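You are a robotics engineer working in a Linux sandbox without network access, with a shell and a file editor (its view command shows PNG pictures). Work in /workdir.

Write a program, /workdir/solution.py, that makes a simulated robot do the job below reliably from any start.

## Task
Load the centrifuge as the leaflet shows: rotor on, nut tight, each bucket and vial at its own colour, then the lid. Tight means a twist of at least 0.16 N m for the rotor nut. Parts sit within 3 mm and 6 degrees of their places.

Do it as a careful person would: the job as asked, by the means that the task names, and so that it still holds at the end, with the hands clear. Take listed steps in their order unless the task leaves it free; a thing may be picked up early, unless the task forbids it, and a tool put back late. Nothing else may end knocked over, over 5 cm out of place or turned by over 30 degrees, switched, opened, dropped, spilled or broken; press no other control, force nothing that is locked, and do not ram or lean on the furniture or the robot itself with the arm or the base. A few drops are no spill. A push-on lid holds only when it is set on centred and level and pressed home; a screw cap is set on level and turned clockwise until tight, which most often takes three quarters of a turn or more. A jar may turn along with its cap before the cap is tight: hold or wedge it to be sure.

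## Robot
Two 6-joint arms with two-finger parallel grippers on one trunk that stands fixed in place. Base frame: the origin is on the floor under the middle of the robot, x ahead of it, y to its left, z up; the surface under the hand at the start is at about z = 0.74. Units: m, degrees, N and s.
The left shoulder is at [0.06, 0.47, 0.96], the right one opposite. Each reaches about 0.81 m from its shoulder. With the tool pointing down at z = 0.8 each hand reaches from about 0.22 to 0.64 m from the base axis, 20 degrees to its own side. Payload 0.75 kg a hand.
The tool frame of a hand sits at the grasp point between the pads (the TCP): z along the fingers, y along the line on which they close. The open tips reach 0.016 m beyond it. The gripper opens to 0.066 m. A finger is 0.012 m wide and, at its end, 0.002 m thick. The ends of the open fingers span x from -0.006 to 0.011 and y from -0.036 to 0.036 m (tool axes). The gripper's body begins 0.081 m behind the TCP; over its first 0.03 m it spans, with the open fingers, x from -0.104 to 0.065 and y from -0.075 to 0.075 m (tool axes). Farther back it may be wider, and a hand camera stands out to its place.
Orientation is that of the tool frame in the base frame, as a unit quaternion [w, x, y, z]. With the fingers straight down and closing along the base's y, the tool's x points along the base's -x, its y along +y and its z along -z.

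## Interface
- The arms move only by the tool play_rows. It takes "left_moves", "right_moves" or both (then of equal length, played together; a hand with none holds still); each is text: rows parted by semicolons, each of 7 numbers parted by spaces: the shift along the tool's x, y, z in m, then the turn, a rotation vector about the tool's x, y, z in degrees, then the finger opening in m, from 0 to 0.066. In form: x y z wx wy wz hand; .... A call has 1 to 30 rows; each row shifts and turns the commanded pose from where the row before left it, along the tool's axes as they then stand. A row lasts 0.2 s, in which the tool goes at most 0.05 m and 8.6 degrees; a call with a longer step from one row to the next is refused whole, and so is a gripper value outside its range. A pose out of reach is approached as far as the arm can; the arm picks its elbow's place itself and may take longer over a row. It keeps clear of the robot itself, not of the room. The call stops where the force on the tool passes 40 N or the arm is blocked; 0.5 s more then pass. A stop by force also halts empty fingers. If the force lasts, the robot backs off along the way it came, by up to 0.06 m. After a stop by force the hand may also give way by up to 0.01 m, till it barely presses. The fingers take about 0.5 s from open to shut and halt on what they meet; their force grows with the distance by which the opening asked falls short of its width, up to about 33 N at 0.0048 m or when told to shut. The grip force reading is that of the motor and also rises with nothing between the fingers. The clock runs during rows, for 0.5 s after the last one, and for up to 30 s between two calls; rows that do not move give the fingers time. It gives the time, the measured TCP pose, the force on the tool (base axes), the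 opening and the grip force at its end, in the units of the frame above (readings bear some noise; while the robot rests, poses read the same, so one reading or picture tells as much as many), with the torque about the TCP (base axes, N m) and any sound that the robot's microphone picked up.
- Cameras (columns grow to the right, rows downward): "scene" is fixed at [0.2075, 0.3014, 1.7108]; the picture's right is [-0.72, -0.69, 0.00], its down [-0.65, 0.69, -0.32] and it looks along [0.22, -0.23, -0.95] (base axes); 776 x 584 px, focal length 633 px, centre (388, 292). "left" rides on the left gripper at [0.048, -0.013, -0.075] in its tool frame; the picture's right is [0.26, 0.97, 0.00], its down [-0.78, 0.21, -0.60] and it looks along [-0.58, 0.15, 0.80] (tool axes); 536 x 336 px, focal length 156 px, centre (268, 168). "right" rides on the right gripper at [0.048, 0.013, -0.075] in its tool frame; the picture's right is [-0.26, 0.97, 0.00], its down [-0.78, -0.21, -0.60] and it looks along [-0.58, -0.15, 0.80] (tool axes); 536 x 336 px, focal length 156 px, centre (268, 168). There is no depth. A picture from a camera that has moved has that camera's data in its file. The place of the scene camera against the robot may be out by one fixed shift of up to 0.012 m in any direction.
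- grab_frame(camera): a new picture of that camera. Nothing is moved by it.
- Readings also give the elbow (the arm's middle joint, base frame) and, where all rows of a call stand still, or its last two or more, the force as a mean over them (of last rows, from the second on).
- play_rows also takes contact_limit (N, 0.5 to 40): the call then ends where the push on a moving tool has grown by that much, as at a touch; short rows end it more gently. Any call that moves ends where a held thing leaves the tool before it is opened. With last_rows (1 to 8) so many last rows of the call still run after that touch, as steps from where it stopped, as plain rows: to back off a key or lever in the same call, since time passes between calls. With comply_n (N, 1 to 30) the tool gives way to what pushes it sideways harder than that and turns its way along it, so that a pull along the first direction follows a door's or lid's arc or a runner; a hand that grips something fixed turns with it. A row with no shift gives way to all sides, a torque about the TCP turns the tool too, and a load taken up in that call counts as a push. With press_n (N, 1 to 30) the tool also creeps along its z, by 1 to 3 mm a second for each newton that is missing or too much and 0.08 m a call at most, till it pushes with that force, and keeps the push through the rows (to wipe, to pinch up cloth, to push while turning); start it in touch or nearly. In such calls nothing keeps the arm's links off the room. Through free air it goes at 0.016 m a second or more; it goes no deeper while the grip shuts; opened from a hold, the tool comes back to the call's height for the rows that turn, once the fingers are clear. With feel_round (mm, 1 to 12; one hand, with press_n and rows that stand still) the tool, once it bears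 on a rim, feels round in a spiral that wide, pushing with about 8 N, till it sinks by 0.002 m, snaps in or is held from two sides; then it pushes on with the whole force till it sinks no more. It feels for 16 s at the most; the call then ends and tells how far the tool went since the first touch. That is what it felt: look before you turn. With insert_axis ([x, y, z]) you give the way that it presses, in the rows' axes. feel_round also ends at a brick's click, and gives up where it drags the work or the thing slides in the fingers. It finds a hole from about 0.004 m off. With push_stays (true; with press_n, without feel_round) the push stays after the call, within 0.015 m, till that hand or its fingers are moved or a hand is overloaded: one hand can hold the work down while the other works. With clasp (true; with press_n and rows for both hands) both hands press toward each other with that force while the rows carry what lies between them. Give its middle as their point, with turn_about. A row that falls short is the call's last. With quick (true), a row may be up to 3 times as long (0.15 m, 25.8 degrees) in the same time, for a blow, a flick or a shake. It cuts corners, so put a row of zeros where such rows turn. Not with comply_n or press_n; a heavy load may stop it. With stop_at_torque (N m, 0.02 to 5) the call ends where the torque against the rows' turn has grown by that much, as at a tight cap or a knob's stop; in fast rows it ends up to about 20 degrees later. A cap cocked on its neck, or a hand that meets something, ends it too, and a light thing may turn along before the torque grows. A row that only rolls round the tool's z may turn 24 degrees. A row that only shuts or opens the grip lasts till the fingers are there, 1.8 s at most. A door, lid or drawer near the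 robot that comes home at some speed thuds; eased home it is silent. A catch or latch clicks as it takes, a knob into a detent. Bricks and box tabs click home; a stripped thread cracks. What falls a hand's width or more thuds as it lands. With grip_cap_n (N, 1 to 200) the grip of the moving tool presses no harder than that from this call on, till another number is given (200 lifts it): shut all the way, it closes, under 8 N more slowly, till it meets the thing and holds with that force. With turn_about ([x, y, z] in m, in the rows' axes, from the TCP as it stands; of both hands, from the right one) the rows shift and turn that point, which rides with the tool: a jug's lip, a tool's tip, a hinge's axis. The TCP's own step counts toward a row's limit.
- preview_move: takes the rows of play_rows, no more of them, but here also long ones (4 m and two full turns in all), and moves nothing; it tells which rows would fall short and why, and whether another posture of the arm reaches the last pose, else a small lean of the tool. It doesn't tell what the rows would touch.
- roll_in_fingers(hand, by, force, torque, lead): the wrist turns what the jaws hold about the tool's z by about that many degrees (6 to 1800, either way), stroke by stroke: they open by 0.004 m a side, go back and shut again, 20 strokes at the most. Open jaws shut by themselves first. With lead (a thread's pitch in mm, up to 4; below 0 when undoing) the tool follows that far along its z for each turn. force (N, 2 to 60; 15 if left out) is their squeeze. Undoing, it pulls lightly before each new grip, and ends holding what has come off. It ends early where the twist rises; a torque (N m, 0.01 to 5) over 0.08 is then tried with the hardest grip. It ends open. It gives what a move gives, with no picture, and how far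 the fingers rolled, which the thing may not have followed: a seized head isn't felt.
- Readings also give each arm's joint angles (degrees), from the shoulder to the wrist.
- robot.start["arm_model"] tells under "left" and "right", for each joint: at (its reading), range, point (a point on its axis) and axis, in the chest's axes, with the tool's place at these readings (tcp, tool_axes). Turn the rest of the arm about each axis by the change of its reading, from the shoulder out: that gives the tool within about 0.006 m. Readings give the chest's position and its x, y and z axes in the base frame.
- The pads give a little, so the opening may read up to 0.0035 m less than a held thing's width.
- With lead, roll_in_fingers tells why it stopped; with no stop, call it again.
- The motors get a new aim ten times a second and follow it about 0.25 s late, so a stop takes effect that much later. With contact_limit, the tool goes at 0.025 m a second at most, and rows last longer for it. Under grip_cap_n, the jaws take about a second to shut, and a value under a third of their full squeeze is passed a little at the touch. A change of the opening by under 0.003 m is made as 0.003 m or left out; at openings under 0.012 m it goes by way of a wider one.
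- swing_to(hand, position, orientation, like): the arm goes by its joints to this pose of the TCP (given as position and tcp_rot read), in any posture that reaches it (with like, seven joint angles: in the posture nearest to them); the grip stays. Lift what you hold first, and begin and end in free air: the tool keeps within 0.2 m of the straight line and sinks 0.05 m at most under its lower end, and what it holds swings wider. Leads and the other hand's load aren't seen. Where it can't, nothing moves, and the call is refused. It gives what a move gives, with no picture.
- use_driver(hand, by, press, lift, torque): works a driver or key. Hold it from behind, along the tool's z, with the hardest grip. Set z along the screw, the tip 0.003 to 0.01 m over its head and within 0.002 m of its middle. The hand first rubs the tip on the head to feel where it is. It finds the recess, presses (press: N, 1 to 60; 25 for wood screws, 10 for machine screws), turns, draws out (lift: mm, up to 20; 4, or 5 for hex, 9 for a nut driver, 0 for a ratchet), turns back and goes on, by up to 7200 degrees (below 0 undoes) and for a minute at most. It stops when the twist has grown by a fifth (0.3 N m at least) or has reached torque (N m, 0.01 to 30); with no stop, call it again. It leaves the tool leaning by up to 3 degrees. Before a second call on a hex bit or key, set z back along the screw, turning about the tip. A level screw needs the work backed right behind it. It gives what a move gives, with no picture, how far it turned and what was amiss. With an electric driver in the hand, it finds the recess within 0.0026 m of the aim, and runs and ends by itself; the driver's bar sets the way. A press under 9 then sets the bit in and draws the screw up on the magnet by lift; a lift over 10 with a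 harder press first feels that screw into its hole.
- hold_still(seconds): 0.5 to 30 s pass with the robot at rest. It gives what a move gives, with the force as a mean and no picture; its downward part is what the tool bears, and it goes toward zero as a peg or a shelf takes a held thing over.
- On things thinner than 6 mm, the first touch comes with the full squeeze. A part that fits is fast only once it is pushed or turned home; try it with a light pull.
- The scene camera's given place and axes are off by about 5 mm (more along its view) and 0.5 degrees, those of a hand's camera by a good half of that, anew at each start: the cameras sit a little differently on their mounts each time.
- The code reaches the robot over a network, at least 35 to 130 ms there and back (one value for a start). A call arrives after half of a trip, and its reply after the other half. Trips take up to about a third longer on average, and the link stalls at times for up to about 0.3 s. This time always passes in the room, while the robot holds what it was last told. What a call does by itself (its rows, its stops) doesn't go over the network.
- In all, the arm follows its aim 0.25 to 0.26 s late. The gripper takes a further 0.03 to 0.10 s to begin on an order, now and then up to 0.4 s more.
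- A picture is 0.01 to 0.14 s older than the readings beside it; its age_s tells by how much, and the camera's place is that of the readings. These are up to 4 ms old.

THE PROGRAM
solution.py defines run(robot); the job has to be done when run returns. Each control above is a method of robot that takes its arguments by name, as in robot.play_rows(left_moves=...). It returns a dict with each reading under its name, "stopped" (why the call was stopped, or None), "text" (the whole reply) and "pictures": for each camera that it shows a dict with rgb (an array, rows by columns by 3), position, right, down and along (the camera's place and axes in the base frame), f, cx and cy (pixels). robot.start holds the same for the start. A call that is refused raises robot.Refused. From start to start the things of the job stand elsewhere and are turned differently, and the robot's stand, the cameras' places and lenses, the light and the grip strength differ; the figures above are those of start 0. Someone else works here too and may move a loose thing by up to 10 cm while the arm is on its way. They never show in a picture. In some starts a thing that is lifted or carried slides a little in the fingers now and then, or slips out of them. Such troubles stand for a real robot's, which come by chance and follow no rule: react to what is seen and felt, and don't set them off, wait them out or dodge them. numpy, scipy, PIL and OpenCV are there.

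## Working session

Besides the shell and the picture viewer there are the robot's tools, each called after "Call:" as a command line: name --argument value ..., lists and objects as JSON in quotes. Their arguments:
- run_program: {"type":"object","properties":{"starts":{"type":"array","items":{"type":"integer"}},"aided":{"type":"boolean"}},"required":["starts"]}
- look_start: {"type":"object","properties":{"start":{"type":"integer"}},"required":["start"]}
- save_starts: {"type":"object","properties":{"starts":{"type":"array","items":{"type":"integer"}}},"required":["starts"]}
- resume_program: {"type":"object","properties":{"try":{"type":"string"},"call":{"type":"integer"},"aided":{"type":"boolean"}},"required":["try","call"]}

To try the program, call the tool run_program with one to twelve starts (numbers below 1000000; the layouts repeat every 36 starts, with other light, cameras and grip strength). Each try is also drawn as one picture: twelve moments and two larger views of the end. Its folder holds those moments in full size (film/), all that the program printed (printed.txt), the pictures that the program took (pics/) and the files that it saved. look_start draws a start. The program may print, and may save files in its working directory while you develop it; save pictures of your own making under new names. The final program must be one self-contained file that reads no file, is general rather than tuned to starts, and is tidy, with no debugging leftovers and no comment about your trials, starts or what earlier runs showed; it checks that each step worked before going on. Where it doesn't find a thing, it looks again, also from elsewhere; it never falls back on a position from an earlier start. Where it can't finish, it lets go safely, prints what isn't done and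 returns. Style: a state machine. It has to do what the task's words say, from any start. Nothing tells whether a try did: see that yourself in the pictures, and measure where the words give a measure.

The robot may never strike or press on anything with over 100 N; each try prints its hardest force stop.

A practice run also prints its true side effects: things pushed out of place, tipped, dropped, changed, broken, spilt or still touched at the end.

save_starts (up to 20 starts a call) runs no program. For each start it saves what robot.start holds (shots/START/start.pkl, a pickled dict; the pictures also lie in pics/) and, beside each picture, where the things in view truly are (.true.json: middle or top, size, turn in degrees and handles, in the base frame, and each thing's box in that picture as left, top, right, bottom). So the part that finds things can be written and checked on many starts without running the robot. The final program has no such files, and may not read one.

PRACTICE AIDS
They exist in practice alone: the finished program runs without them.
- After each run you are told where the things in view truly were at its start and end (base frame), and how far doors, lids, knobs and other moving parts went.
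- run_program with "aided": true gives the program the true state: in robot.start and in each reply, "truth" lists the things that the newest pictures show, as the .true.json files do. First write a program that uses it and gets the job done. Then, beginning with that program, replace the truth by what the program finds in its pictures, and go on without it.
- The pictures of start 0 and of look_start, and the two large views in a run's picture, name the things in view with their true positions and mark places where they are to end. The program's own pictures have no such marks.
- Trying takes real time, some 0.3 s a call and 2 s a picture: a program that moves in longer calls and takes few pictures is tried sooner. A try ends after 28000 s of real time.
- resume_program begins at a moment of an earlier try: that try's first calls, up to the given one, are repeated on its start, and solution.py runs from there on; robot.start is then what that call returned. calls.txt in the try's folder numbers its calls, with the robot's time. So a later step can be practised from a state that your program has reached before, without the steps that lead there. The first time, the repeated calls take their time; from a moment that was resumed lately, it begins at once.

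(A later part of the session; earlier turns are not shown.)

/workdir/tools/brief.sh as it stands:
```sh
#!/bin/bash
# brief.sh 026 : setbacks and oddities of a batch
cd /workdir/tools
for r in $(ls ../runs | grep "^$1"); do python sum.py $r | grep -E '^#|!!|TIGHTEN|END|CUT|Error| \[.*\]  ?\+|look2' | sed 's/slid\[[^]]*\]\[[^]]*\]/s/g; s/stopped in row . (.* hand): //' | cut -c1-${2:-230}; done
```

Call:
run_program --starts '[465,487,504,507,515,523,537,559,573,540,543,551]'

```text
start 465: the program ran to its end; ended at 960 s after 599 calls; force stops 0; side effects: none; picture: runs/031_start465/film.png
truly, at the start (base frame, m): white centrifuge middle [0.517, -0.026, 0.814], turned -89.0 degrees; rotor middle [0.586, -0.225, 0.762], turned -54.0 degrees; red bucket middle [0.467, -0.187, 0.773], turned 91.0 degrees; red vial middle [0.431, 0.121, 0.78], turned 91.0 degrees; red bucket middle [0.412, -0.287, 0.773], turned -54.0 degrees; red vial middle [0.302, 0.153, 0.748], turned -96.0 degrees; blue bucket middle [0.468, -0.252, 0.773], turned 91.0 degrees; blue vial middle [0.322, 0.238, 0.77], turned -160.0 degrees; blue bucket middle [0.368, -0.181, 0.773], turned 93.0 degrees; blue vial middle [0.397, 0.209, 0.78], turned -27.0 degrees; centrifuge lid middle [0.56, 0.185, 0.778], turned 91.0 degrees; rotor nut middle [0.409, 0.261, 0.758], turned 97.0 degrees; green kit board middle [0.495, -0.027, 0.758], turned -89.0 degrees; sample label middle [0.536, -0.435, 0.815], turned -90.0 degrees
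truly, at the end (base frame, m): white centrifuge middle [0.517, -0.026, 0.814], turned -89.0 degrees; rotor middle [0.53, -0.026, 0.854], turned -89.0 degrees; red bucket middle [0.532, -0.067, 0.839], turned 100.0 degrees; red vial middle [0.531, 0.014, 0.85], turned 111.0 degrees; red bucket middle [0.53, 0.014, 0.839], turned -10.0 degrees; red vial middle [0.532, -0.067, 0.85], turned 66.0 degrees; blue bucket middle [0.571, -0.026, 0.839], turned 121.0 degrees; blue vial middle [0.49, -0.027, 0.85], turned -91.0 degrees; blue bucket middle [0.49, -0.027, 0.839], turned 73.0 degrees; blue vial middle [0.572, -0.026, 0.85], turned -48.0 degrees; centrifuge lid middle [0.531, -0.027, 0.883], turned 91.0 degrees; rotor nut middle [0.53, -0.026, 0.874], turned 154.0 degrees; brown mailer left inner wall middle [0.415, -0.531, 0.741], turned to 0.0 degrees (shut 90.0, open 0.0); brown mailer left front ear middle [0.318, -0.605, 0.741], turned to -0.0 degrees (shut 90.0, open 0.0); sample label middle [0.536, -0.435, 0.815], turned -90.0 degrees; brown mailer left wall top middle [0.415, -0.565, 0.741], turned to 0.0 degrees (shut 90.0, open 0.0)
truly, parts that move: brown mailer left inner wall turns from 90 (shut) to 0 (open) degrees: 0 at the start, 0 to 0 on the way, 0 at the end; brown mailer left front ear turns from 90 (shut) to 0 (open) degrees: -0 at the start, -0 to -0 on the way, -0 at the end; brown mailer left wall top turns from 90 (shut) to 0 (open) degrees: 0 at the start, 0 to 0 on the way, 0 at the end; brown mailer front wall turns from 90 (shut) to 0 (open) degrees: 0 at the start, 0 to 0 on the way, 0 at the end; brown mailer left outer wall turns from 90 (shut) to 0 (open) degrees: 0 at the start, 0 to 0 on the way, 0 at the end

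start 487: the program ran to its end; ended at 1206 s after 504 calls; force stops 0; side effects: none; picture: runs/031_start487/film.png
truly, at the start (base frame, m): white centrifuge middle [0.452, -0.091, 0.814], turned -86.0 degrees; rotor middle [0.531, -0.287, 0.762], turned -51.0 degrees; red bucket middle [0.41, -0.255, 0.773], turned 94.0 degrees; red vial middle [0.405, 0.05, 0.759], turned 138.0 degrees; red bucket middle [0.289, -0.378, 0.773], turned -79.0 degrees; red vial middle [0.373, 0.012, 0.758], turned -84.0 degrees; blue bucket middle [0.401, -0.39, 0.773], turned 154.0 degrees; blue vial middle [0.318, 0.133, 0.78], turned -81.0 degrees; blue bucket middle [0.306, -0.267, 0.773], turned 129.0 degrees; blue vial middle [0.386, 0.122, 0.78], turned -78.0 degrees; centrifuge lid middle [0.517, 0.116, 0.778], turned -175.0 degrees; rotor nut middle [0.34, 0.199, 0.758], turned -131.0 degrees; green kit board middle [0.43, -0.093, 0.758], turned -86.0 degrees; sample label middle [0.486, -0.485, 0.815], turned -90.0 degrees; green lead middle [0.539, 0.295, 0.743]
truly, at the end (base frame, m): white centrifuge middle [0.452, -0.091, 0.814], turned -86.0 degrees; rotor middle [0.465, -0.091, 0.854], turned -87.0 degrees; red bucket middle [0.463, -0.051, 0.839], turned 123.0 degrees; red vial middle [0.405, 0.05, 0.759], turned 138.0 degrees; red bucket middle [0.468, -0.131, 0.839], turned 1.0 degrees; red vial middle [0.373, 0.012, 0.758], turned -84.0 degrees; blue bucket middle [0.441, -0.343, 0.763], turned 142.0 degrees; blue vial middle [0.505, -0.09, 0.836], turned -112.0 degrees; blue bucket middle [0.424, -0.093, 0.839], turned 129.0 degrees; blue vial middle [0.386, 0.122, 0.78], turned -78.0 degrees; centrifuge lid middle [0.517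, 0.116, 0.778], turned -175.0 degrees; rotor nut middle [0.465, -0.091, 0.874], turned -90.0 degrees; sample label middle [0.486, -0.485, 0.815], turned -90.0 degrees; brown mailer left inner wall middle [0.365, -0.581, 0.741], turned to 0.0 degrees (shut 90.0, open 0.0); brown mailer left wall top middle [0.365, -0.615, 0.741], turned to 0.0 degrees (shut 90.0, open 0.0); label feeder middle [0.521, -0.485, 0.777], turned -90.0 degrees
truly, parts that move: brown mailer left inner wall turns from 90 (shut) to 0 (open) degrees: 0 at the start, 0 to 0 on the way, 0 at the end; brown mailer left wall top turns from 90 (shut) to 0 (open) degrees: 0 at the start, 0 to 0 on the way, 0 at the end; brown mailer left front ear turns from 90 (shut) to 0 (open) degrees: -0 at the start, -0 to -0 on the way, -0 at the end; brown mailer front wall turns from 90 (shut) to 0 (open) degrees: 0 at the start, 0 to 0 on the way, 0 at the end; brown mailer left outer wall turns from 90 (shut) to 0 (open) degrees: 0 at the start, 0 to 0 on the way, 0 at the end
Not done, as a part is not to be found. Not in place: blue vial, blue vial, red vial, red vial, lid.

start 504: the program ran to its end; ended at 807 s after 492 calls; force stops 0; side effects: none; picture: runs/031_start504/film.png
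truly, at the start (base frame, m): white centrifuge middle [0.484, 0.048, 0.814], turned -91.0 degrees; rotor middle [0.553, -0.174, 0.762], turned -74.0 degrees; red bucket middle [0.43, -0.111, 0.773], turned 89.0 degrees; red vial middle [0.402, 0.197, 0.78], turned 89.0 degrees; red bucket middle [0.368, -0.208, 0.773], turned 36.0 degrees; red vial middle [0.319, 0.174, 0.78], turned 133.0 degrees; blue bucket middle [0.429, -0.176, 0.773], turned 89.0 degrees; blue vial middle [0.273, 0.209, 0.748], turned 112.0 degrees; blue bucket middle [0.325, -0.066, 0.773], turned 125.0 degrees; blue vial middle [0.402, 0.249, 0.78], turned 89.0 degrees; centrifuge lid middle [0.58, 0.287, 0.778], turned -66.0 degrees; rotor nut middle [0.347, 0.304, 0.758], turned -148.0 degrees; green kit board middle [0.462, 0.049, 0.758], turned -91.0 degrees; sample label middle [0.536, -0.335, 0.815], turned -90.0 degrees; green lead middle [0.589, 0.445, 0.743]; label feeder middle [0.571, -0.335, 0.777], turned -90.0 degrees
truly, at the end (base frame, m): white centrifuge middle [0.484, 0.048, 0.814], turned -91.0 degrees; rotor middle [0.497, 0.048, 0.854], turned -89.0 degrees; red bucket middle [0.498, 0.008, 0.839], turned 81.0 degrees; red vial middle [0.499, 0.008, 0.85], turned 79.0 degrees; red bucket middle [0.495, 0.087, 0.839], turned 58.0 degrees; red vial middle [0.496, 0.087, 0.85], turned 143.0 degrees; blue bucket middle [0.457, 0.048, 0.839], turned 129.0 degrees; blue vial middle [0.456, 0.048, 0.85], turned 61.0 degrees; blue bucket middle [0.536, 0.049, 0.839], turned 177.0 degrees; blue vial middle [0.536, 0.048, 0.85], turned 101.0 degrees; centrifuge lid middle [0.497, 0.048, 0.883], turned -127.0 degrees; rotor nut middle [0.497, 0.048, 0.874], turned -118.0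 degrees; brown mailer left front ear middle [0.318, -0.505, 0.741], turned to -0.0 degrees (shut 90.0, open 0.0); brown mailer left wall top middle [0.415, -0.465, 0.741], turned to 0.0 degrees (shut 90.0, open 0.0); brown mailer left outer wall middle [0.415, -0.5, 0.741], turned to 0.0 degrees (shut 90.0, open 0.0); brown mailer left inner wall middle [0.415, -0.431, 0.741], turned to 0.0 degrees (shut 90.0, open 0.0)
truly, parts that move: brown mailer left front ear turns from 90 (shut) to 0 (open) degrees: -0 at the start, -0 to -0 on the way, -0 at the end; brown mailer left wall top turns from 90 (shut) to 0 (open) degrees: 0 at the start, 0 to 0 on the way, 0 at the end; brown mailer left inner wall turns from 90 (shut) to 0 (open) degrees: 0 at the start, 0 to 0 on the way, 0 at the end; brown mailer left outer wall turns from 90 (shut) to 0 (open) degrees: 0 at the start, 0 to 0 on the way, 0 at the end; brown mailer front wall turns from 90 (shut) to 0 (open) degrees: 0 at the start, 0 to 0 on the way, 0 at the end; brown mailer right front ear turns from 90 (shut) to 0 (open) degrees: -0 at the start, -0 to -0 on the way, -0 at the end

start 507: the program ran to its end; ended at 785 s after 487 calls; force stops 0; side effects: none; picture: runs/031_start507/film.png
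truly, at the start (base frame, m): white centrifuge middle [0.482, 0.075, 0.814], turned -86.0 degrees; rotor middle [0.588, -0.122, 0.762], turned 155.0 degrees; red bucket middle [0.441, -0.089, 0.773], turned 94.0 degrees; red vial middle [0.388, 0.217, 0.78], turned 94.0 degrees; red bucket middle [0.306, -0.221, 0.763], turned 44.0 degrees; red vial middle [0.259, 0.198, 0.748], turned -91.0 degrees; blue bucket middle [0.445, -0.153, 0.773], turned 94.0 degrees; blue vial middle [0.325, 0.309, 0.78], turned 43.0 degrees; blue bucket middle [0.379, -0.093, 0.773], turned 94.0 degrees; blue vial middle [0.384, 0.268, 0.78], turned 94.0 degrees; centrifuge lid middle [0.529, 0.294, 0.778], turned 90.0 degrees; rotor nut middle [0.367, 0.329, 0.758], turned 94.0 degrees; green kit board middle [0.46, 0.073, 0.758], turned -86.0 degrees; sample label middle [0.536, -0.335, 0.815], turned -90.0 degrees; label feeder middle [0.571, -0.335, 0.777], turned -90.0 degrees
truly, at the end (base frame, m): white centrifuge middle [0.482, 0.075, 0.814], turned -86.0 degrees; rotor middle [0.495, 0.076, 0.854], turned -89.0 degrees; red bucket middle [0.496, 0.035, 0.839], turned 110.0 degrees; red vial middle [0.496, 0.035, 0.85], turned 82.0 degrees; red bucket middle [0.495, 0.116, 0.839], turned 41.0 degrees; red vial middle [0.495, 0.115, 0.85], turned 91.0 degrees; blue bucket middle [0.454, 0.076, 0.839], turned 81.0 degrees; blue vial middle [0.455, 0.076, 0.85], turned 33.0 degrees; blue bucket middle [0.535, 0.076, 0.839], turned 140.0 degrees; blue vial middle [0.535, 0.076, 0.85], turned 93.0 degrees; centrifuge lid middle [0.495, 0.075, 0.883], turned 59.0 degrees; rotor nut middle [0.495, 0.075, 0.874], turned 40.0 degrees; brown mailer left front ear middle [0.318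, -0.505, 0.741], turned to -0.0 degrees (shut 90.0, open 0.0); brown mailer left wall top middle [0.415, -0.465, 0.741], turned to 0.0 degrees (shut 90.0, open 0.0); brown mailer left inner wall middle [0.415, -0.431, 0.741], turned to 0.0 degrees (shut 90.0, open 0.0); brown mailer left outer wall middle [0.415, -0.5, 0.741], turned to 0.0 degrees (shut 90.0, open 0.0)
truly, parts that move: brown mailer left front ear turns from 90 (shut) to 0 (open) degrees: -0 at the start, -0 to -0 on the way, -0 at the end; brown mailer left wall top turns from 90 (shut) to 0 (open) degrees: 0 at the start, 0 to 0 on the way, 0 at the end; brown mailer left inner wall turns from 90 (shut) to 0 (open) degrees: 0 at the start, 0 to 0 on the way, 0 at the end; brown mailer left outer wall turns from 90 (shut) to 0 (open) degrees: 0 at the start, 0 to 0 on the way, 0 at the end; brown mailer front wall turns from 90 (shut) to 0 (open) degrees: 0 at the start, 0 to 0 on the way, 0 at the end; brown mailer right front ear turns from 90 (shut) to 0 (open) degrees: -0 at the start, -0 to -0 on the way, -0 at the end

start 515: the program ran to its end; ended at 770 s after 450 calls; force stops 0; side effects: none; picture: runs/031_start515/film.png
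truly, at the start (base frame, m): white centrifuge middle [0.477, 0.106, 0.814], turned -96.0 degrees; rotor middle [0.566, -0.099, 0.762], turned -158.0 degrees; red bucket middle [0.408, -0.047, 0.773], turned 84.0 degrees; red vial middle [0.408, 0.262, 0.78], turned 84.0 degrees; red bucket middle [0.323, -0.167, 0.773], turned -8.0 degrees; red vial middle [0.318, 0.287, 0.78], turned -111.0 degrees; blue bucket middle [0.379, -0.168, 0.773], turned -8.0 degrees; blue vial middle [0.288, 0.349, 0.748], turned 80.0 degrees; blue bucket middle [0.284, -0.026, 0.773], turned -95.0 degrees; blue vial middle [0.414, 0.314, 0.78], turned 84.0 degrees; centrifuge lid middle [0.544, 0.311, 0.778], turned 84.0 degrees; rotor nut middle [0.349, 0.367, 0.758], turned -156.0 degrees; green kit board middle [0.454, 0.109, 0.758], turned -96.0 degrees; sample label middle [0.536, -0.285, 0.815], turned -90.0 degrees; green lead middle [0.589, 0.495, 0.743]
truly, at the end (base frame, m): white centrifuge middle [0.477, 0.106, 0.814], turned -96.0 degrees; rotor middle [0.489, 0.105, 0.854], turned -94.0 degrees; red bucket middle [0.487, 0.065, 0.839], turned 27.0 degrees; red vial middle [0.488, 0.065, 0.85], turned 43.0 degrees; red bucket middle [0.491, 0.146, 0.839], turned 16.0 degrees; red vial middle [0.492, 0.146, 0.85], turned -114.0 degrees; blue bucket middle [0.449, 0.108, 0.839], turned 88.0 degrees; blue vial middle [0.449, 0.109, 0.85], turned -17.0 degrees; blue bucket middle [0.528, 0.102, 0.839], turned -64.0 degrees; blue vial middle [0.528, 0.102, 0.85], turned 75.0 degrees; centrifuge lid middle [0.49, 0.104, 0.883], turned 64.0 degrees; rotor nut middle [0.489, 0.105, 0.874], turned -166.0 degrees; brown mailer left front ear middle [0.318, -0.455, 0.741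], turned to -0.0 degrees (shut 90.0, open 0.0); brown mailer left outer wall middle [0.415, -0.45, 0.741], turned to 0.0 degrees (shut 90.0, open 0.0); brown mailer front wall middle [0.317, -0.59, 0.741], turned to 0.0 degrees (shut 90.0, open 0.0); brown mailer left wall top middle [0.415, -0.415, 0.741], turned to 0.0 degrees (shut 90.0, open 0.0)
truly, parts that move: brown mailer left front ear turns from 90 (shut) to 0 (open) degrees: -0 at the start, -0 to -0 on the way, -0 at the end; brown mailer left outer wall turns from 90 (shut) to 0 (open) degrees: 0 at the start, 0 to 0 on the way, 0 at the end; brown mailer left wall top turns from 90 (shut) to 0 (open) degrees: 0 at the start, 0 to 0 on the way, 0 at the end; brown mailer front wall turns from 90 (shut) to 0 (open) degrees: 0 at the start, 0 to 0 on the way, 0 at the end; brown mailer left inner wall turns from 90 (shut) to 0 (open) degrees: 0 at the start, 0 to 0 on the way, 0 at the end; brown mailer back wall turns from 90 (shut) to 0 (open) degrees: -0 at the start, -0 to -0 on the way, -0 at the end; brown mailer right outer wall turns from 90 (shut) to 0 (open) degrees: 0 at the start, 0 to 0 on the way, 0 at the end; brown mailer right front ear turns from 90 (shut) to 0 (open) degrees: -0 at the start, -0 to -0 on the way, -0 at the end

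start 523: the program ran to its end; ended at 900 s after 500 calls; force stops 0; side effects: none; picture: runs/031_start523/film.png
truly, at the start (base frame, m): white centrifuge middle [0.452, -0.092, 0.814], turned -86.0 degrees; rotor middle [0.531, -0.287, 0.762], turned -51.0 degrees; red bucket middle [0.41, -0.255, 0.773], turned 94.0 degrees; red vial middle [0.405, 0.05, 0.759], turned 138.0 degrees; red bucket middle [0.289, -0.378, 0.773], turned -79.0 degrees; red vial middle [0.373, 0.012, 0.758], turned -84.0 degrees; blue bucket middle [0.401, -0.391, 0.773], turned 154.0 degrees; blue vial middle [0.318, 0.133, 0.78], turned -81.0 degrees; blue bucket middle [0.306, -0.268, 0.773], turned 129.0 degrees; blue vial middle [0.386, 0.122, 0.78], turned -78.0 degrees; centrifuge lid middle [0.517, 0.116, 0.778], turned -175.0 degrees; rotor nut middle [0.34, 0.199, 0.758], turned -131.0 degrees; sample label middle [0.486, -0.485, 0.815], turned -90.0 degrees; label feeder middle [0.521, -0.485, 0.777], turned -90.0 degrees; green kit board middle [0.43, -0.093, 0.758], turned -86.0 degrees; brown mailer left inner wall middle [0.365, -0.581, 0.741], turned to 0.0 degrees (shut 90.0, open 0.0)
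truly, at the end (base frame, m): white centrifuge middle [0.452, -0.092, 0.814], turned -86.0 degrees; rotor middle [0.464, -0.091, 0.854], turned -90.0 degrees; red bucket middle [0.465, -0.05, 0.839], turned 122.0 degrees; red vial middle [0.464, -0.05, 0.85], turned 44.0 degrees; red bucket middle [0.465, -0.13, 0.839], turned 0.0 degrees; red vial middle [0.466, -0.13, 0.85], turned 148.0 degrees; blue bucket middle [0.505, -0.091, 0.839], turned 161.0 degrees; blue vial middle [0.505, -0.09, 0.85], turned -113.0 degrees; blue bucket middle [0.424, -0.09, 0.839], turned 127.0 degrees; blue vial middle [0.424, -0.09, 0.85], turned -98.0 degrees; centrifuge lid middle [0.466, -0.09, 0.883], turned 145.0 degrees; rotor nut middle [0.465, -0.091, 0.874], turned -97.0 degrees; sample label middle [0.486, -0.485, 0.815], turned -90.0 degrees; brown mailer left inner wall middle [0.365, -0.581, 0.741], turned to 0.0 degrees (shut 90.0, open 0.0); brown mailer left wall top middle [0.365, -0.615, 0.741], turned to 0.0 degrees (shut 90.0, open 0.0); label feeder middle [0.521, -0.485, 0.777], turned -90.0 degrees
truly, parts that move: brown mailer left inner wall turns from 90 (shut) to 0 (open) degrees: 0 at the start, 0 to 0 on the way, 0 at the end; brown mailer left wall top turns from 90 (shut) to 0 (open) degrees: 0 at the start, 0 to 0 on the way, 0 at the end; brown mailer left outer wall turns from 90 (shut) to 0 (open) degrees: 0 at the start, 0 to 0 on the way, 0 at the end; brown mailer left front ear turns from 90 (shut) to 0 (open) degrees: -0 at the start, -0 to -0 on the way, -0 at the end; brown mailer front wall turns from 90 (shut) to 0 (open) degrees: 0 at the start, 0 to 0 on the way, 0 at the end

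start 537: the program ran to its end; ended at 969 s after 593 calls; force stops 0; side effects: none; picture: runs/031_start537/film.png
truly, at the start (base frame, m): white centrifuge middle [0.517, -0.026, 0.814], turned -89.0 degrees; rotor middle [0.586, -0.225, 0.762], turned -54.0 degrees; red bucket middle [0.467, -0.187, 0.773], turned 91.0 degrees; red vial middle [0.431, 0.121, 0.78], turned 91.0 degrees; red bucket middle [0.412, -0.287, 0.773], turned -54.0 degrees; red vial middle [0.302, 0.153, 0.748], turned -96.0 degrees; blue bucket middle [0.468, -0.252, 0.773], turned 91.0 degrees; blue vial middle [0.322, 0.238, 0.77], turned -160.0 degrees; blue bucket middle [0.368, -0.181, 0.773], turned 93.0 degrees; blue vial middle [0.397, 0.209, 0.78], turned -27.0 degrees; centrifuge lid middle [0.56, 0.185, 0.778], turned 91.0 degrees; rotor nut middle [0.409, 0.261, 0.758], turned 97.0 degrees; green kit board middle [0.495, -0.027, 0.758], turned -89.0 degrees; green lead middle [0.589, 0.345, 0.743]; purple lead middle [0.59, 0.45, 0.743]; sample label middle [0.536, -0.435, 0.815], turned -90.0 degrees
truly, at the end (base frame, m): white centrifuge middle [0.518, -0.026, 0.814], turned -89.0 degrees; rotor middle [0.53, -0.026, 0.854], turned -89.0 degrees; red bucket middle [0.53, -0.067, 0.839], turned 100.0 degrees; red vial middle [0.53, 0.013, 0.85], turned 111.0 degrees; red bucket middle [0.53, 0.013, 0.839], turned -16.0 degrees; red vial middle [0.531, -0.067, 0.85], turned 67.0 degrees; blue bucket middle [0.57, -0.026, 0.839], turned 9.0 degrees; blue vial middle [0.491, -0.027, 0.85], turned -90.0 degrees; blue bucket middle [0.49, -0.027, 0.839], turned 76.0 degrees; blue vial middle [0.57, -0.026, 0.85], turned -53.0 degrees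; centrifuge lid middle [0.531, -0.026, 0.883], turned 91.0 degrees; rotor nut middle [0.53, -0.026, 0.874], turned -179.0 degrees; sample label middle [0.536, -0.435, 0.815], turned -90.0 degrees; brown mailer left inner wall middle [0.415, -0.531, 0.741], turned to 0.0 degrees (shut 90.0, open 0.0); brown mailer left front ear middle [0.318, -0.605, 0.741], turned to -0.0 degrees (shut 90.0, open 0.0); brown mailer left wall top middle [0.415, -0.565, 0.741], turned to 0.0 degrees (shut 90.0, open 0.0)
truly, parts that move: brown mailer left inner wall turns from 90 (shut) to 0 (open) degrees: 0 at the start, 0 to 0 on the way, 0 at the end; brown mailer left front ear turns from 90 (shut) to 0 (open) degrees: -0 at the start, -0 to -0 on the way, -0 at the end; brown mailer left wall top turns from 90 (shut) to 0 (open) degrees: 0 at the start, 0 to 0 on the way, 0 at the end; brown mailer left outer wall turns from 90 (shut) to 0 (open) degrees: 0 at the start, 0 to 0 on the way, 0 at the end

start 559: the program ran to its end; ended at 1025 s after 500 calls; force stops 0; side effects: none; picture: runs/031_start559/film.png
truly, at the start (base frame, m): white centrifuge middle [0.452, -0.092, 0.814], turned -86.0 degrees; rotor middle [0.531, -0.287, 0.762], turned -51.0 degrees; red bucket middle [0.41, -0.255, 0.773], turned 94.0 degrees; red vial middle [0.405, 0.05, 0.759], turned 138.0 degrees; red bucket middle [0.289, -0.378, 0.773], turned -79.0 degrees; red vial middle [0.373, 0.012, 0.758], turned -84.0 degrees; blue bucket middle [0.401, -0.391, 0.773], turned 154.0 degrees; blue vial middle [0.318, 0.133, 0.78], turned -81.0 degrees; blue bucket middle [0.306, -0.268, 0.773], turned 129.0 degrees; blue vial middle [0.386, 0.122, 0.78],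 turned -78.0 degrees; centrifuge lid middle [0.517, 0.116, 0.778], turned -175.0 degrees; rotor nut middle [0.34, 0.199, 0.758], turned -131.0 degrees; green kit board middle [0.43, -0.093, 0.758], turned -86.0 degrees; sample label middle [0.486, -0.485, 0.815], turned -90.0 degrees; green lead middle [0.539, 0.295, 0.743]; label feeder middle [0.521, -0.485, 0.777], turned -90.0 degrees
truly, at the end (base frame, m): white centrifuge middle [0.452, -0.092, 0.814], turned -86.0 degrees; rotor middle [0.465, -0.091, 0.854], turned -88.0 degrees; red bucket middle [0.463, -0.052, 0.839], turned 133.0 degrees; red vial middle [0.462, -0.052, 0.85], turned -11.0 degrees; red bucket middle [0.466, -0.131, 0.839], turned 3.0 degrees; red vial middle [0.386, -0.291, 0.798], turned 87.0 degrees; blue bucket middle [0.504, -0.09, 0.839], turned 162.0 degrees; blue vial middle [0.504, -0.089, 0.85], turned -110.0 degrees; blue bucket middle [0.424, -0.093, 0.839], turned 130.0 degrees; blue vial middle [0.387, 0.122, 0.78], turned -78.0 degrees; centrifuge lid middle [0.517, 0.116, 0.778], turned -175.0 degrees; rotor nut middle [0.465, -0.091, 0.874], turned -89.0 degrees; sample label middle [0.486, -0.485, 0.815], turned -90.0 degrees; brown mailer left inner wall middle [0.365, -0.581, 0.741], turned to 0.0 degrees (shut 90.0, open 0.0); label feeder middle [0.521, -0.485, 0.777], turned -90.0 degrees; brown mailer left wall top middle [0.365, -0.615, 0.741], turned to 0.0 degrees (shut 90.0, open 0.0)
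truly, parts that move: brown mailer left inner wall turns from 90 (shut) to 0 (open) degrees: 0 at the start, 0 to 0 on the way, 0 at the end; brown mailer left wall top turns from 90 (shut) to 0 (open) degrees: 0 at the start, 0 to 0 on the way, 0 at the end; brown mailer left front ear turns from 90 (shut) to 0 (open) degrees: -0 at the start, -0 to -0 on the way, -0 at the end; brown mailer front wall turns from 90 (shut) to 0 (open) degrees: 0 at the start, 0 to 0 on the way, 0 at the end; brown mailer left outer wall turns from 90 (shut) to 0 (open) degrees: 0 at the start, 0 to 0 on the way, 0 at the end
Not done, as a part is not to be found. Not in place: blue vial, red vial, lid.

start 573: the program ran to its end; ended at 1002 s after 593 calls; force stops 0; side effects: none; picture: runs/031_start573/film.png
truly, at the start (base frame, m): white centrifuge middle [0.517, -0.026, 0.814], turned -89.0 degrees; rotor middle [0.586, -0.225, 0.762], turned -54.0 degrees; red bucket middle [0.467, -0.187, 0.773], turned 91.0 degrees; red vial middle [0.431, 0.121, 0.78], turned 91.0 degrees; red bucket middle [0.412, -0.287, 0.773], turned -54.0 degrees; red vial middle [0.302, 0.153, 0.748], turned -96.0 degrees; blue bucket middle [0.468, -0.252, 0.773], turned 91.0 degrees; blue vial middle [0.322, 0.238, 0.77], turned -160.0 degrees; blue bucket middle [0.368, -0.181, 0.773], turned 93.0 degrees; blue vial middle [0.397, 0.209, 0.78], turned -27.0 degrees; centrifuge lid middle [0.56, 0.185, 0.778], turned 91.0 degrees; rotor nut middle [0.409, 0.261, 0.758], turned 97.0 degrees; green kit board middle [0.495, -0.027, 0.758], turned -89.0 degrees; sample label middle [0.536, -0.435, 0.815], turned -90.0 degrees; green lead middle [0.589, 0.345,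 0.743]
truly, at the end (base frame, m): white centrifuge middle [0.518, -0.026, 0.814], turned -89.0 degrees; rotor middle [0.53, -0.026, 0.854], turned -89.0 degrees; red bucket middle [0.531, -0.067, 0.839], turned 100.0 degrees; red vial middle [0.53, 0.014, 0.85], turned 110.0 degrees; red bucket middle [0.53, 0.014, 0.839], turned -14.0 degrees; red vial middle [0.531, -0.068, 0.85], turned 65.0 degrees; blue bucket middle [0.571, -0.027, 0.839], turned -9.0 degrees; blue vial middle [0.571, -0.026, 0.85], turned 169.0 degrees; blue bucket middle [0.49, -0.028, 0.839], turned 74.0 degrees; blue vial middle [0.49, -0.028, 0.85], turned -7.0 degrees; centrifuge lid middle [0.531, -0.027, 0.883], turned 91.0 degrees; rotor nut middle [0.53, -0.026, 0.874], turned 177.0 degrees; sample label middle [0.536, -0.435, 0.815], turned -90.0 degrees; brown mailer left inner wall middle [0.415, -0.531, 0.741], turned to 0.0 degrees (shut 90.0, open 0.0); brown mailer left front ear middle [0.318, -0.605, 0.741], turned to -0.0 degrees (shut 90.0, open 0.0); brown mailer left wall top middle [0.415, -0.565, 0.741], turned to 0.0 degrees (shut 90.0, open 0.0)
truly, parts that move: brown mailer left inner wall turns from 90 (shut) to 0 (open) degrees: 0 at the start, 0 to 0 on the way, 0 at the end; brown mailer left front ear turns from 90 (shut) to 0 (open) degrees: -0 at the start, -0 to -0 on the way, -0 at the end; brown mailer left wall top turns from 90 (shut) to 0 (open) degrees: 0 at the start, 0 to 0 on the way, 0 at the end; brown mailer front wall turns from 90 (shut) to 0 (open) degrees: 0 at the start, 0 to 0 on the way, 0 at the end; brown mailer left outer wall turns from 90 (shut) to 0 (open) degrees: 0 at the start, 0 to 0 on the way, 0 at the end

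start 540: the program ran to its end; ended at 848 s after 505 calls; force stops 0; side effects: none; picture: runs/031_start540/film.png
truly, at the start (base frame, m): white centrifuge middle [0.484, 0.048, 0.814], turned -91.0 degrees; rotor middle [0.553, -0.174, 0.762], turned -74.0 degrees; red bucket middle [0.43, -0.111, 0.773], turned 89.0 degrees; red vial middle [0.402, 0.197, 0.78], turned 89.0 degrees; red bucket middle [0.368, -0.208, 0.773], turned 36.0 degrees; red vial middle [0.319, 0.174, 0.78], turned 133.0 degrees; blue bucket middle [0.429, -0.176, 0.773], turned 89.0 degrees; blue vial middle [0.273, 0.209, 0.748], turned 112.0 degrees; blue bucket middle [0.325, -0.066, 0.773], turned 125.0 degrees; blue vial middle [0.402, 0.249, 0.78], turned 89.0 degrees; centrifuge lid middle [0.58, 0.287, 0.778], turned -66.0 degrees; rotor nut middle [0.347, 0.304, 0.758], turned -148.0 degrees; green kit board middle [0.462, 0.049, 0.758], turned -91.0 degrees; sample label middle [0.536, -0.335, 0.815], turned -90.0 degrees; label feeder middle [0.571, -0.335, 0.777], turned -90.0 degrees; brown mailer left inner wall middle [0.415, -0.431, 0.741], turned to 0.0 degrees (shut 90.0, open 0.0)
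truly, at the end (base frame, m): white centrifuge middle [0.484, 0.048, 0.814], turned -91.0 degrees; rotor middle [0.497, 0.048, 0.854], turned -91.0 degrees; red bucket middle [0.496, 0.007, 0.839], turned 78.0 degrees; red vial middle [0.497, 0.007, 0.85], turned 77.0 degrees; red bucket middle [0.497, 0.087, 0.839], turned 65.0 degrees; red vial middle [0.497, 0.087, 0.85], turned 142.0 degrees; blue bucket middle [0.458, 0.049, 0.839], turned 123.0 degrees; blue vial middle [0.458, 0.05, 0.85], turned 18.0 degrees; blue bucket middle [0.536, 0.048, 0.839], turned 175.0 degrees; blue vial middle [0.536, 0.048, 0.85], turned 59.0 degrees; centrifuge lid middle [0.497, 0.048, 0.883], turned -117.0 degrees; rotor nut middle [0.497, 0.048, 0.874], turned -155.0 degrees; brown mailer left front ear middle [0.318, -0.505, 0.741], turned to -0.0 degrees (shut 90.0, open 0.0); brown mailer left wall top middle [0.415, -0.465, 0.741], turned to 0.0 degrees (shut 90.0, open 0.0); brown mailer left inner wall middle [0.415, -0.431, 0.741], turned to 0.0 degrees (shut 90.0, open 0.0); brown mailer left outer wall middle [0.415, -0.5, 0.741], turned to 0.0 degrees (shut 90.0, open 0.0)
truly, parts that move: brown mailer left inner wall turns from 90 (shut) to 0 (open) degrees: 0 at the start, 0 to 0 on the way, 0 at the end; brown mailer left front ear turns from 90 (shut) to 0 (open) degrees: -0 at the start, -0 to -0 on the way, -0 at the end; brown mailer left wall top turns from 90 (shut) to 0 (open) degrees: 0 at the start, 0 to 0 on the way, 0 at the end; brown mailer left outer wall turns from 90 (shut) to 0 (open) degrees: 0 at the start, 0 to 0 on the way, 0 at the end; brown mailer front wall turns from 90 (shut) to 0 (open) degrees: 0 at the start, 0 to 0 on the way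, 0 at the end; brown mailer right front ear turns from 90 (shut) to 0 (open) degrees: -0 at the start, -0 to -0 on the way, -0 at the end

start 543: the program ran to its end; ended at 840 s after 494 calls; force stops 0; side effects: none; picture: runs/031_start543/film.png
truly, at the start (base frame, m): white centrifuge middle [0.482, 0.075, 0.814], turned -86.0 degrees; rotor middle [0.588, -0.122, 0.762], turned 155.0 degrees; red bucket middle [0.441, -0.089, 0.773], turned 94.0 degrees; red vial middle [0.388, 0.217, 0.78], turned 94.0 degrees; red bucket middle [0.306, -0.221, 0.763], turned 44.0 degrees; red vial middle [0.259, 0.198, 0.748], turned -91.0 degrees; blue bucket middle [0.445, -0.153, 0.773], turned 94.0 degrees; blue vial middle [0.325, 0.309, 0.78], turned 43.0 degrees; blue bucket middle [0.379, -0.093, 0.773], turned 94.0 degrees; blue vial middle [0.384, 0.268, 0.78], turned 94.0 degrees; centrifuge lid middle [0.529, 0.294, 0.778], turned 90.0 degrees; rotor nut middle [0.367, 0.329, 0.758], turned 94.0 degrees; green kit board middle [0.46, 0.073, 0.758], turned -86.0 degrees; sample label middle [0.536, -0.335, 0.815], turned -90.0 degrees; label feeder middle [0.571, -0.335, 0.777], turned -90.0 degrees
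truly, at the end (base frame, m): white centrifuge middle [0.482, 0.075, 0.814], turned -86.0 degrees; rotor middle [0.494, 0.075, 0.854], turned -86.0 degrees; red bucket middle [0.498, 0.036, 0.839], turned 116.0 degrees; red vial middle [0.498, 0.035, 0.85], turned 84.0 degrees; red bucket middle [0.493, 0.115, 0.839], turned 64.0 degrees; red vial middle [0.493, 0.115, 0.85], turned -59.0 degrees; blue bucket middle [0.455, 0.072, 0.839], turned 85.0 degrees; blue vial middle [0.455, 0.073, 0.85], turned 33.0 degrees; blue bucket middle [0.534, 0.077, 0.839], turned 145.0 degrees; blue vial middle [0.534, 0.077, 0.85], turned 93.0 degrees; centrifuge lid middle [0.494, 0.075, 0.883], turned 59.0 degrees; rotor nut middle [0.495, 0.075, 0.874], turned 37.0 degrees; brown mailer left front ear middle [0.318, -0.505, 0.741], turned to -0.0 degrees (shut 90.0, open 0.0); brown mailer left wall top middle [0.415, -0.465, 0.741], turned to 0.0 degrees (shut 90.0, open 0.0); brown mailer left inner wall middle [0.415, -0.431, 0.741], turned to 0.0 degrees (shut 90.0, open 0.0); brown mailer left outer wall middle [0.415, -0.5, 0.741], turned to 0.0 degrees (shut 90.0, open 0.0)
truly, parts that move: brown mailer left front ear turns from 90 (shut) to 0 (open) degrees: -0 at the start, -0 to -0 on the way, -0 at the end; brown mailer left wall top turns from 90 (shut) to 0 (open) degrees: 0 at the start, 0 to 0 on the way, 0 at the end; brown mailer left inner wall turns from 90 (shut) to 0 (open) degrees: 0 at the start, 0 to 0 on the way, 0 at the end; brown mailer left outer wall turns from 90 (shut) to 0 (open) degrees: 0 at the start, 0 to 0 on the way, 0 at the end; brown mailer left back ear turns from 90 (shut) to 0 (open) degrees: 0 at the start, 0 to 0 on the way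, 0 at the end

start 551: the program ran to its end; ended at 789 s after 462 calls; force stops 0; side effects: none; picture: runs/031_start551/film.png
truly, at the start (base frame, m): white centrifuge middle [0.477, 0.106, 0.814], turned -96.0 degrees; rotor middle [0.566, -0.099, 0.762], turned -158.0 degrees; red bucket middle [0.408, -0.047, 0.773], turned 84.0 degrees; red vial middle [0.408, 0.262, 0.78], turned 84.0 degrees; red bucket middle [0.323, -0.167, 0.773], turned -8.0 degrees; red vial middle [0.318, 0.287, 0.78], turned -111.0 degrees; blue bucket middle [0.379, -0.168, 0.773], turned -8.0 degrees; blue vial middle [0.288, 0.349, 0.748], turned 80.0 degrees; blue bucket middle [0.284, -0.026, 0.773], turned -95.0 degrees; blue vial middle [0.414, 0.314, 0.78], turned 84.0 degrees; centrifuge lid middle [0.544, 0.311, 0.778], turned 84.0 degrees; rotor nut middle [0.349, 0.367, 0.758], turned -156.0 degrees; green kit board middle [0.454, 0.109, 0.758], turned -96.0 degrees; green lead middle [0.589, 0.495, 0.743]; sample label middle [0.536, -0.285, 0.815], turned -90.0 degrees
truly, at the end (base frame, m): white centrifuge middle [0.477, 0.106, 0.814], turned -96.0 degrees; rotor middle [0.489, 0.105, 0.854], turned -94.0 degrees; red bucket middle [0.486, 0.065, 0.839], turned 38.0 degrees; red vial middle [0.487, 0.064, 0.85], turned 64.0 degrees; red bucket middle [0.492, 0.145, 0.839], turned 14.0 degrees; red vial middle [0.493, 0.144, 0.85], turned -111.0 degrees; blue bucket middle [0.449, 0.107, 0.839], turned 89.0 degrees; blue vial middle [0.449, 0.107, 0.85], turned -18.0 degrees; blue bucket middle [0.53, 0.103, 0.839], turned -62.0 degrees; blue vial middle [0.53, 0.102, 0.85], turned 75.0 degrees; centrifuge lid middle [0.49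, 0.104, 0.883], turned 64.0 degrees; rotor nut middle [0.489, 0.105, 0.874], turned -161.0 degrees; brown mailer left front ear middle [0.318, -0.455, 0.741], turned to -0.0 degrees (shut 90.0, open 0.0); brown mailer left outer wall middle [0.415, -0.45, 0.741], turned to 0.0 degrees (shut 90.0, open 0.0); brown mailer front wall middle [0.317, -0.59, 0.741], turned to 0.0 degrees (shut 90.0, open 0.0); brown mailer left wall top middle [0.415, -0.415, 0.741], turned to 0.0 degrees (shut 90.0, open 0.0)
truly, parts that move: brown mailer left front ear turns from 90 (shut) to 0 (open) degrees: -0 at the start, -0 to -0 on the way, -0 at the end; brown mailer left outer wall turns from 90 (shut) to 0 (open) degrees: 0 at the start, 0 to 0 on the way, 0 at the end; brown mailer left wall top turns from 90 (shut) to 0 (open) degrees: 0 at the start, 0 to 0 on the way, 0 at the end; brown mailer front wall turns from 90 (shut) to 0 (open) degrees: 0 at the start, 0 to 0 on the way, 0 at the end; brown mailer right front ear turns from 90 (shut) to 0 (open) degrees: -0 at the start, -0 to -0 on the way, -0 at the end; brown mailer right outer wall turns from 90 (shut) to 0 (open) degrees: 0 at the start, 0 to 0 on the way, 0 at the end; brown mailer left inner wall turns from 90 (shut) to 0 (open) degrees: 0 at the start, 0 to 0 on the way, 0 at the end; brown mailer left lid wing turns from 90 (shut) to 0 (open) degrees: 0 at the start, 0 to 0 on the way, 0 at the end
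```

```bash
cd /workdir && tools/brief.sh 031 2>&1 | cut -c1-260
```

```text
# 031_start465
82 TIGHTEN stop@269 stop@280
599 END real 1471 of 1748 []
# 031_start487
88 TIGHTEN stop@178 stop@184
192 blue bucket R15/0.5 !!196: the blue bucket is not where it was
198 SURVEY  - [blue bucket[ -47 -295 23] t0 d400] + [blue bucket[ -3 -250 13] t82 d582]
281 blue vial R30/2.0 s (-0.0 0.1 36) (-0.1 -0.3 3) !!307: the blue vial did not stay where it was put
316 blue vial R15/0.4  - [blue vial[75 -1 99] t0 d0, lid[104 204 22] t1 d477] + [lid[101 204 27] t1 d443]
504 END real 1527 of 2012 ['the blue buc
# 031_start504
84 TIGHTEN stop@184 stop@190
492 END real 1302 of 1534 []
# 031_start507
0 SURVEY  - [] + [blue vial[-62 200 30] t0 d567, red vial[-62 148 30] t0 d515]  - [] + [lid[ 84 216 28] t0 d483]
86 TIGHTEN stop@186 stop@193
195 SURVEY  - [red vial[-192 139 -1] t89 d589, blue vial[-119 244 30] t0 d1105] + []  - [] + [blue vial[-119 244 30] t0 d667, red vial[-191 140 -1] t88 d636]
404 red vial L15/0.3  - [] + [red bucket[ -40 -119 13] t83 d405] s (-0.0 0.9 35) (0.3 0.5 3)
487 END real 1253 of 1475 []
# 031_start515
84 TIGHTEN stop@176 stop@182
450 END real 1257 of 1456 []
# 031_start523
0 SURVEY  - [] + [red vial[-50 109 8] t87 d639]
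89 TIGHTEN stop@186 stop@192
500 END real 1390 of 1707 []
# 031_start537
39 rotor nut L38/6.2 !!52: the left arm was the held thing left th
55 SURVEY  - [] + [rotor nut[-92 294 8] t0 d633]
87 TIGHTEN stop@269 stop@276
593 END real 1488 of 1750 ['the left arm
# 031_start540
63 rotor nut L15/1.7  - [rotor nut[-118 254 8] t0 d0] + [rotor nut[-43 249 8] t0 d660]
65 rotor nut L15/1.2 !!74: the left arm was the held thing left th
77 SURVEY  - [] + [rotor nut[-44 246 8] t0 d671]
108 TIGHTEN stop@211 stop@218
505 END real 1321 of 1556 ['the left arm
# 031_start543
86 TIGHTEN stop@188 stop@204 stop@209
494 END real 1330 of 1552 []
# 031_start551
0 SURVEY  - [] + [blue bucket[ -46 -284 23] t0 d836, red bucket[-102 -289 23] t0 d812, blue bucket[-156 -152 23] t0 d750, rotor[ 134 -196 12] t0 d743, red buck
89 TIGHTEN stop@179 stop@186
188 SURVEY  - [red bucket[ -25 -159 23] t0 d561] + [red bucket[ -30 -161 23] t0 d663]
462 END real 1288 of 1479 []
# 031_start559
87 TIGHTEN stop@177 stop@183
417 red vial t89 R-67/11.2 STAGE s !!438: the red vial did not stay where it was put
449 red vial R7/0.1  - [red vial[ -56 -196 49] t0 d0] + []
451 SURVEY  - [] + [red vial[ -52 -199 30] t0 d418]
457 red vial R7/0.1  - [red vial[ -52 -199 30] t0 d0] + []
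459 SURVEY  - [] + [red vial[ -52 -199 30] t0 d378]
465 red vial R7/0.1  - [red vial[ -52 -199 30] t0 d0] + []
467 SURVEY  - [] + [red vial[ -52 -199 30] t0 d398]
473 red vial R7/0.1  - [red vial[ -52 -199 30] t0 d0] + [] !!475: the red vial is not where it was
477 SURVEY  - [] + [red vial[ -52 -199 30] t0 d398]
483 red vial R7/0.1  - [red vial[ -52 -199 30] t0 d0] + []
485 SURVEY  - [] + [red vial[ -52 -199 30] t0 d398]
491 red vial R7/0.1  - [red vial[ -52 -199 30] t0 d0] + []
493 SURVEY  - [] + [red vial[ -52 -199 30] t0 d398]
500 END real 1480 of 1871 ['the red vial
# 031_start573
75 TIGHTEN stop@258 stop@274 stop@279
593 END real 1551 of 1806 []
```

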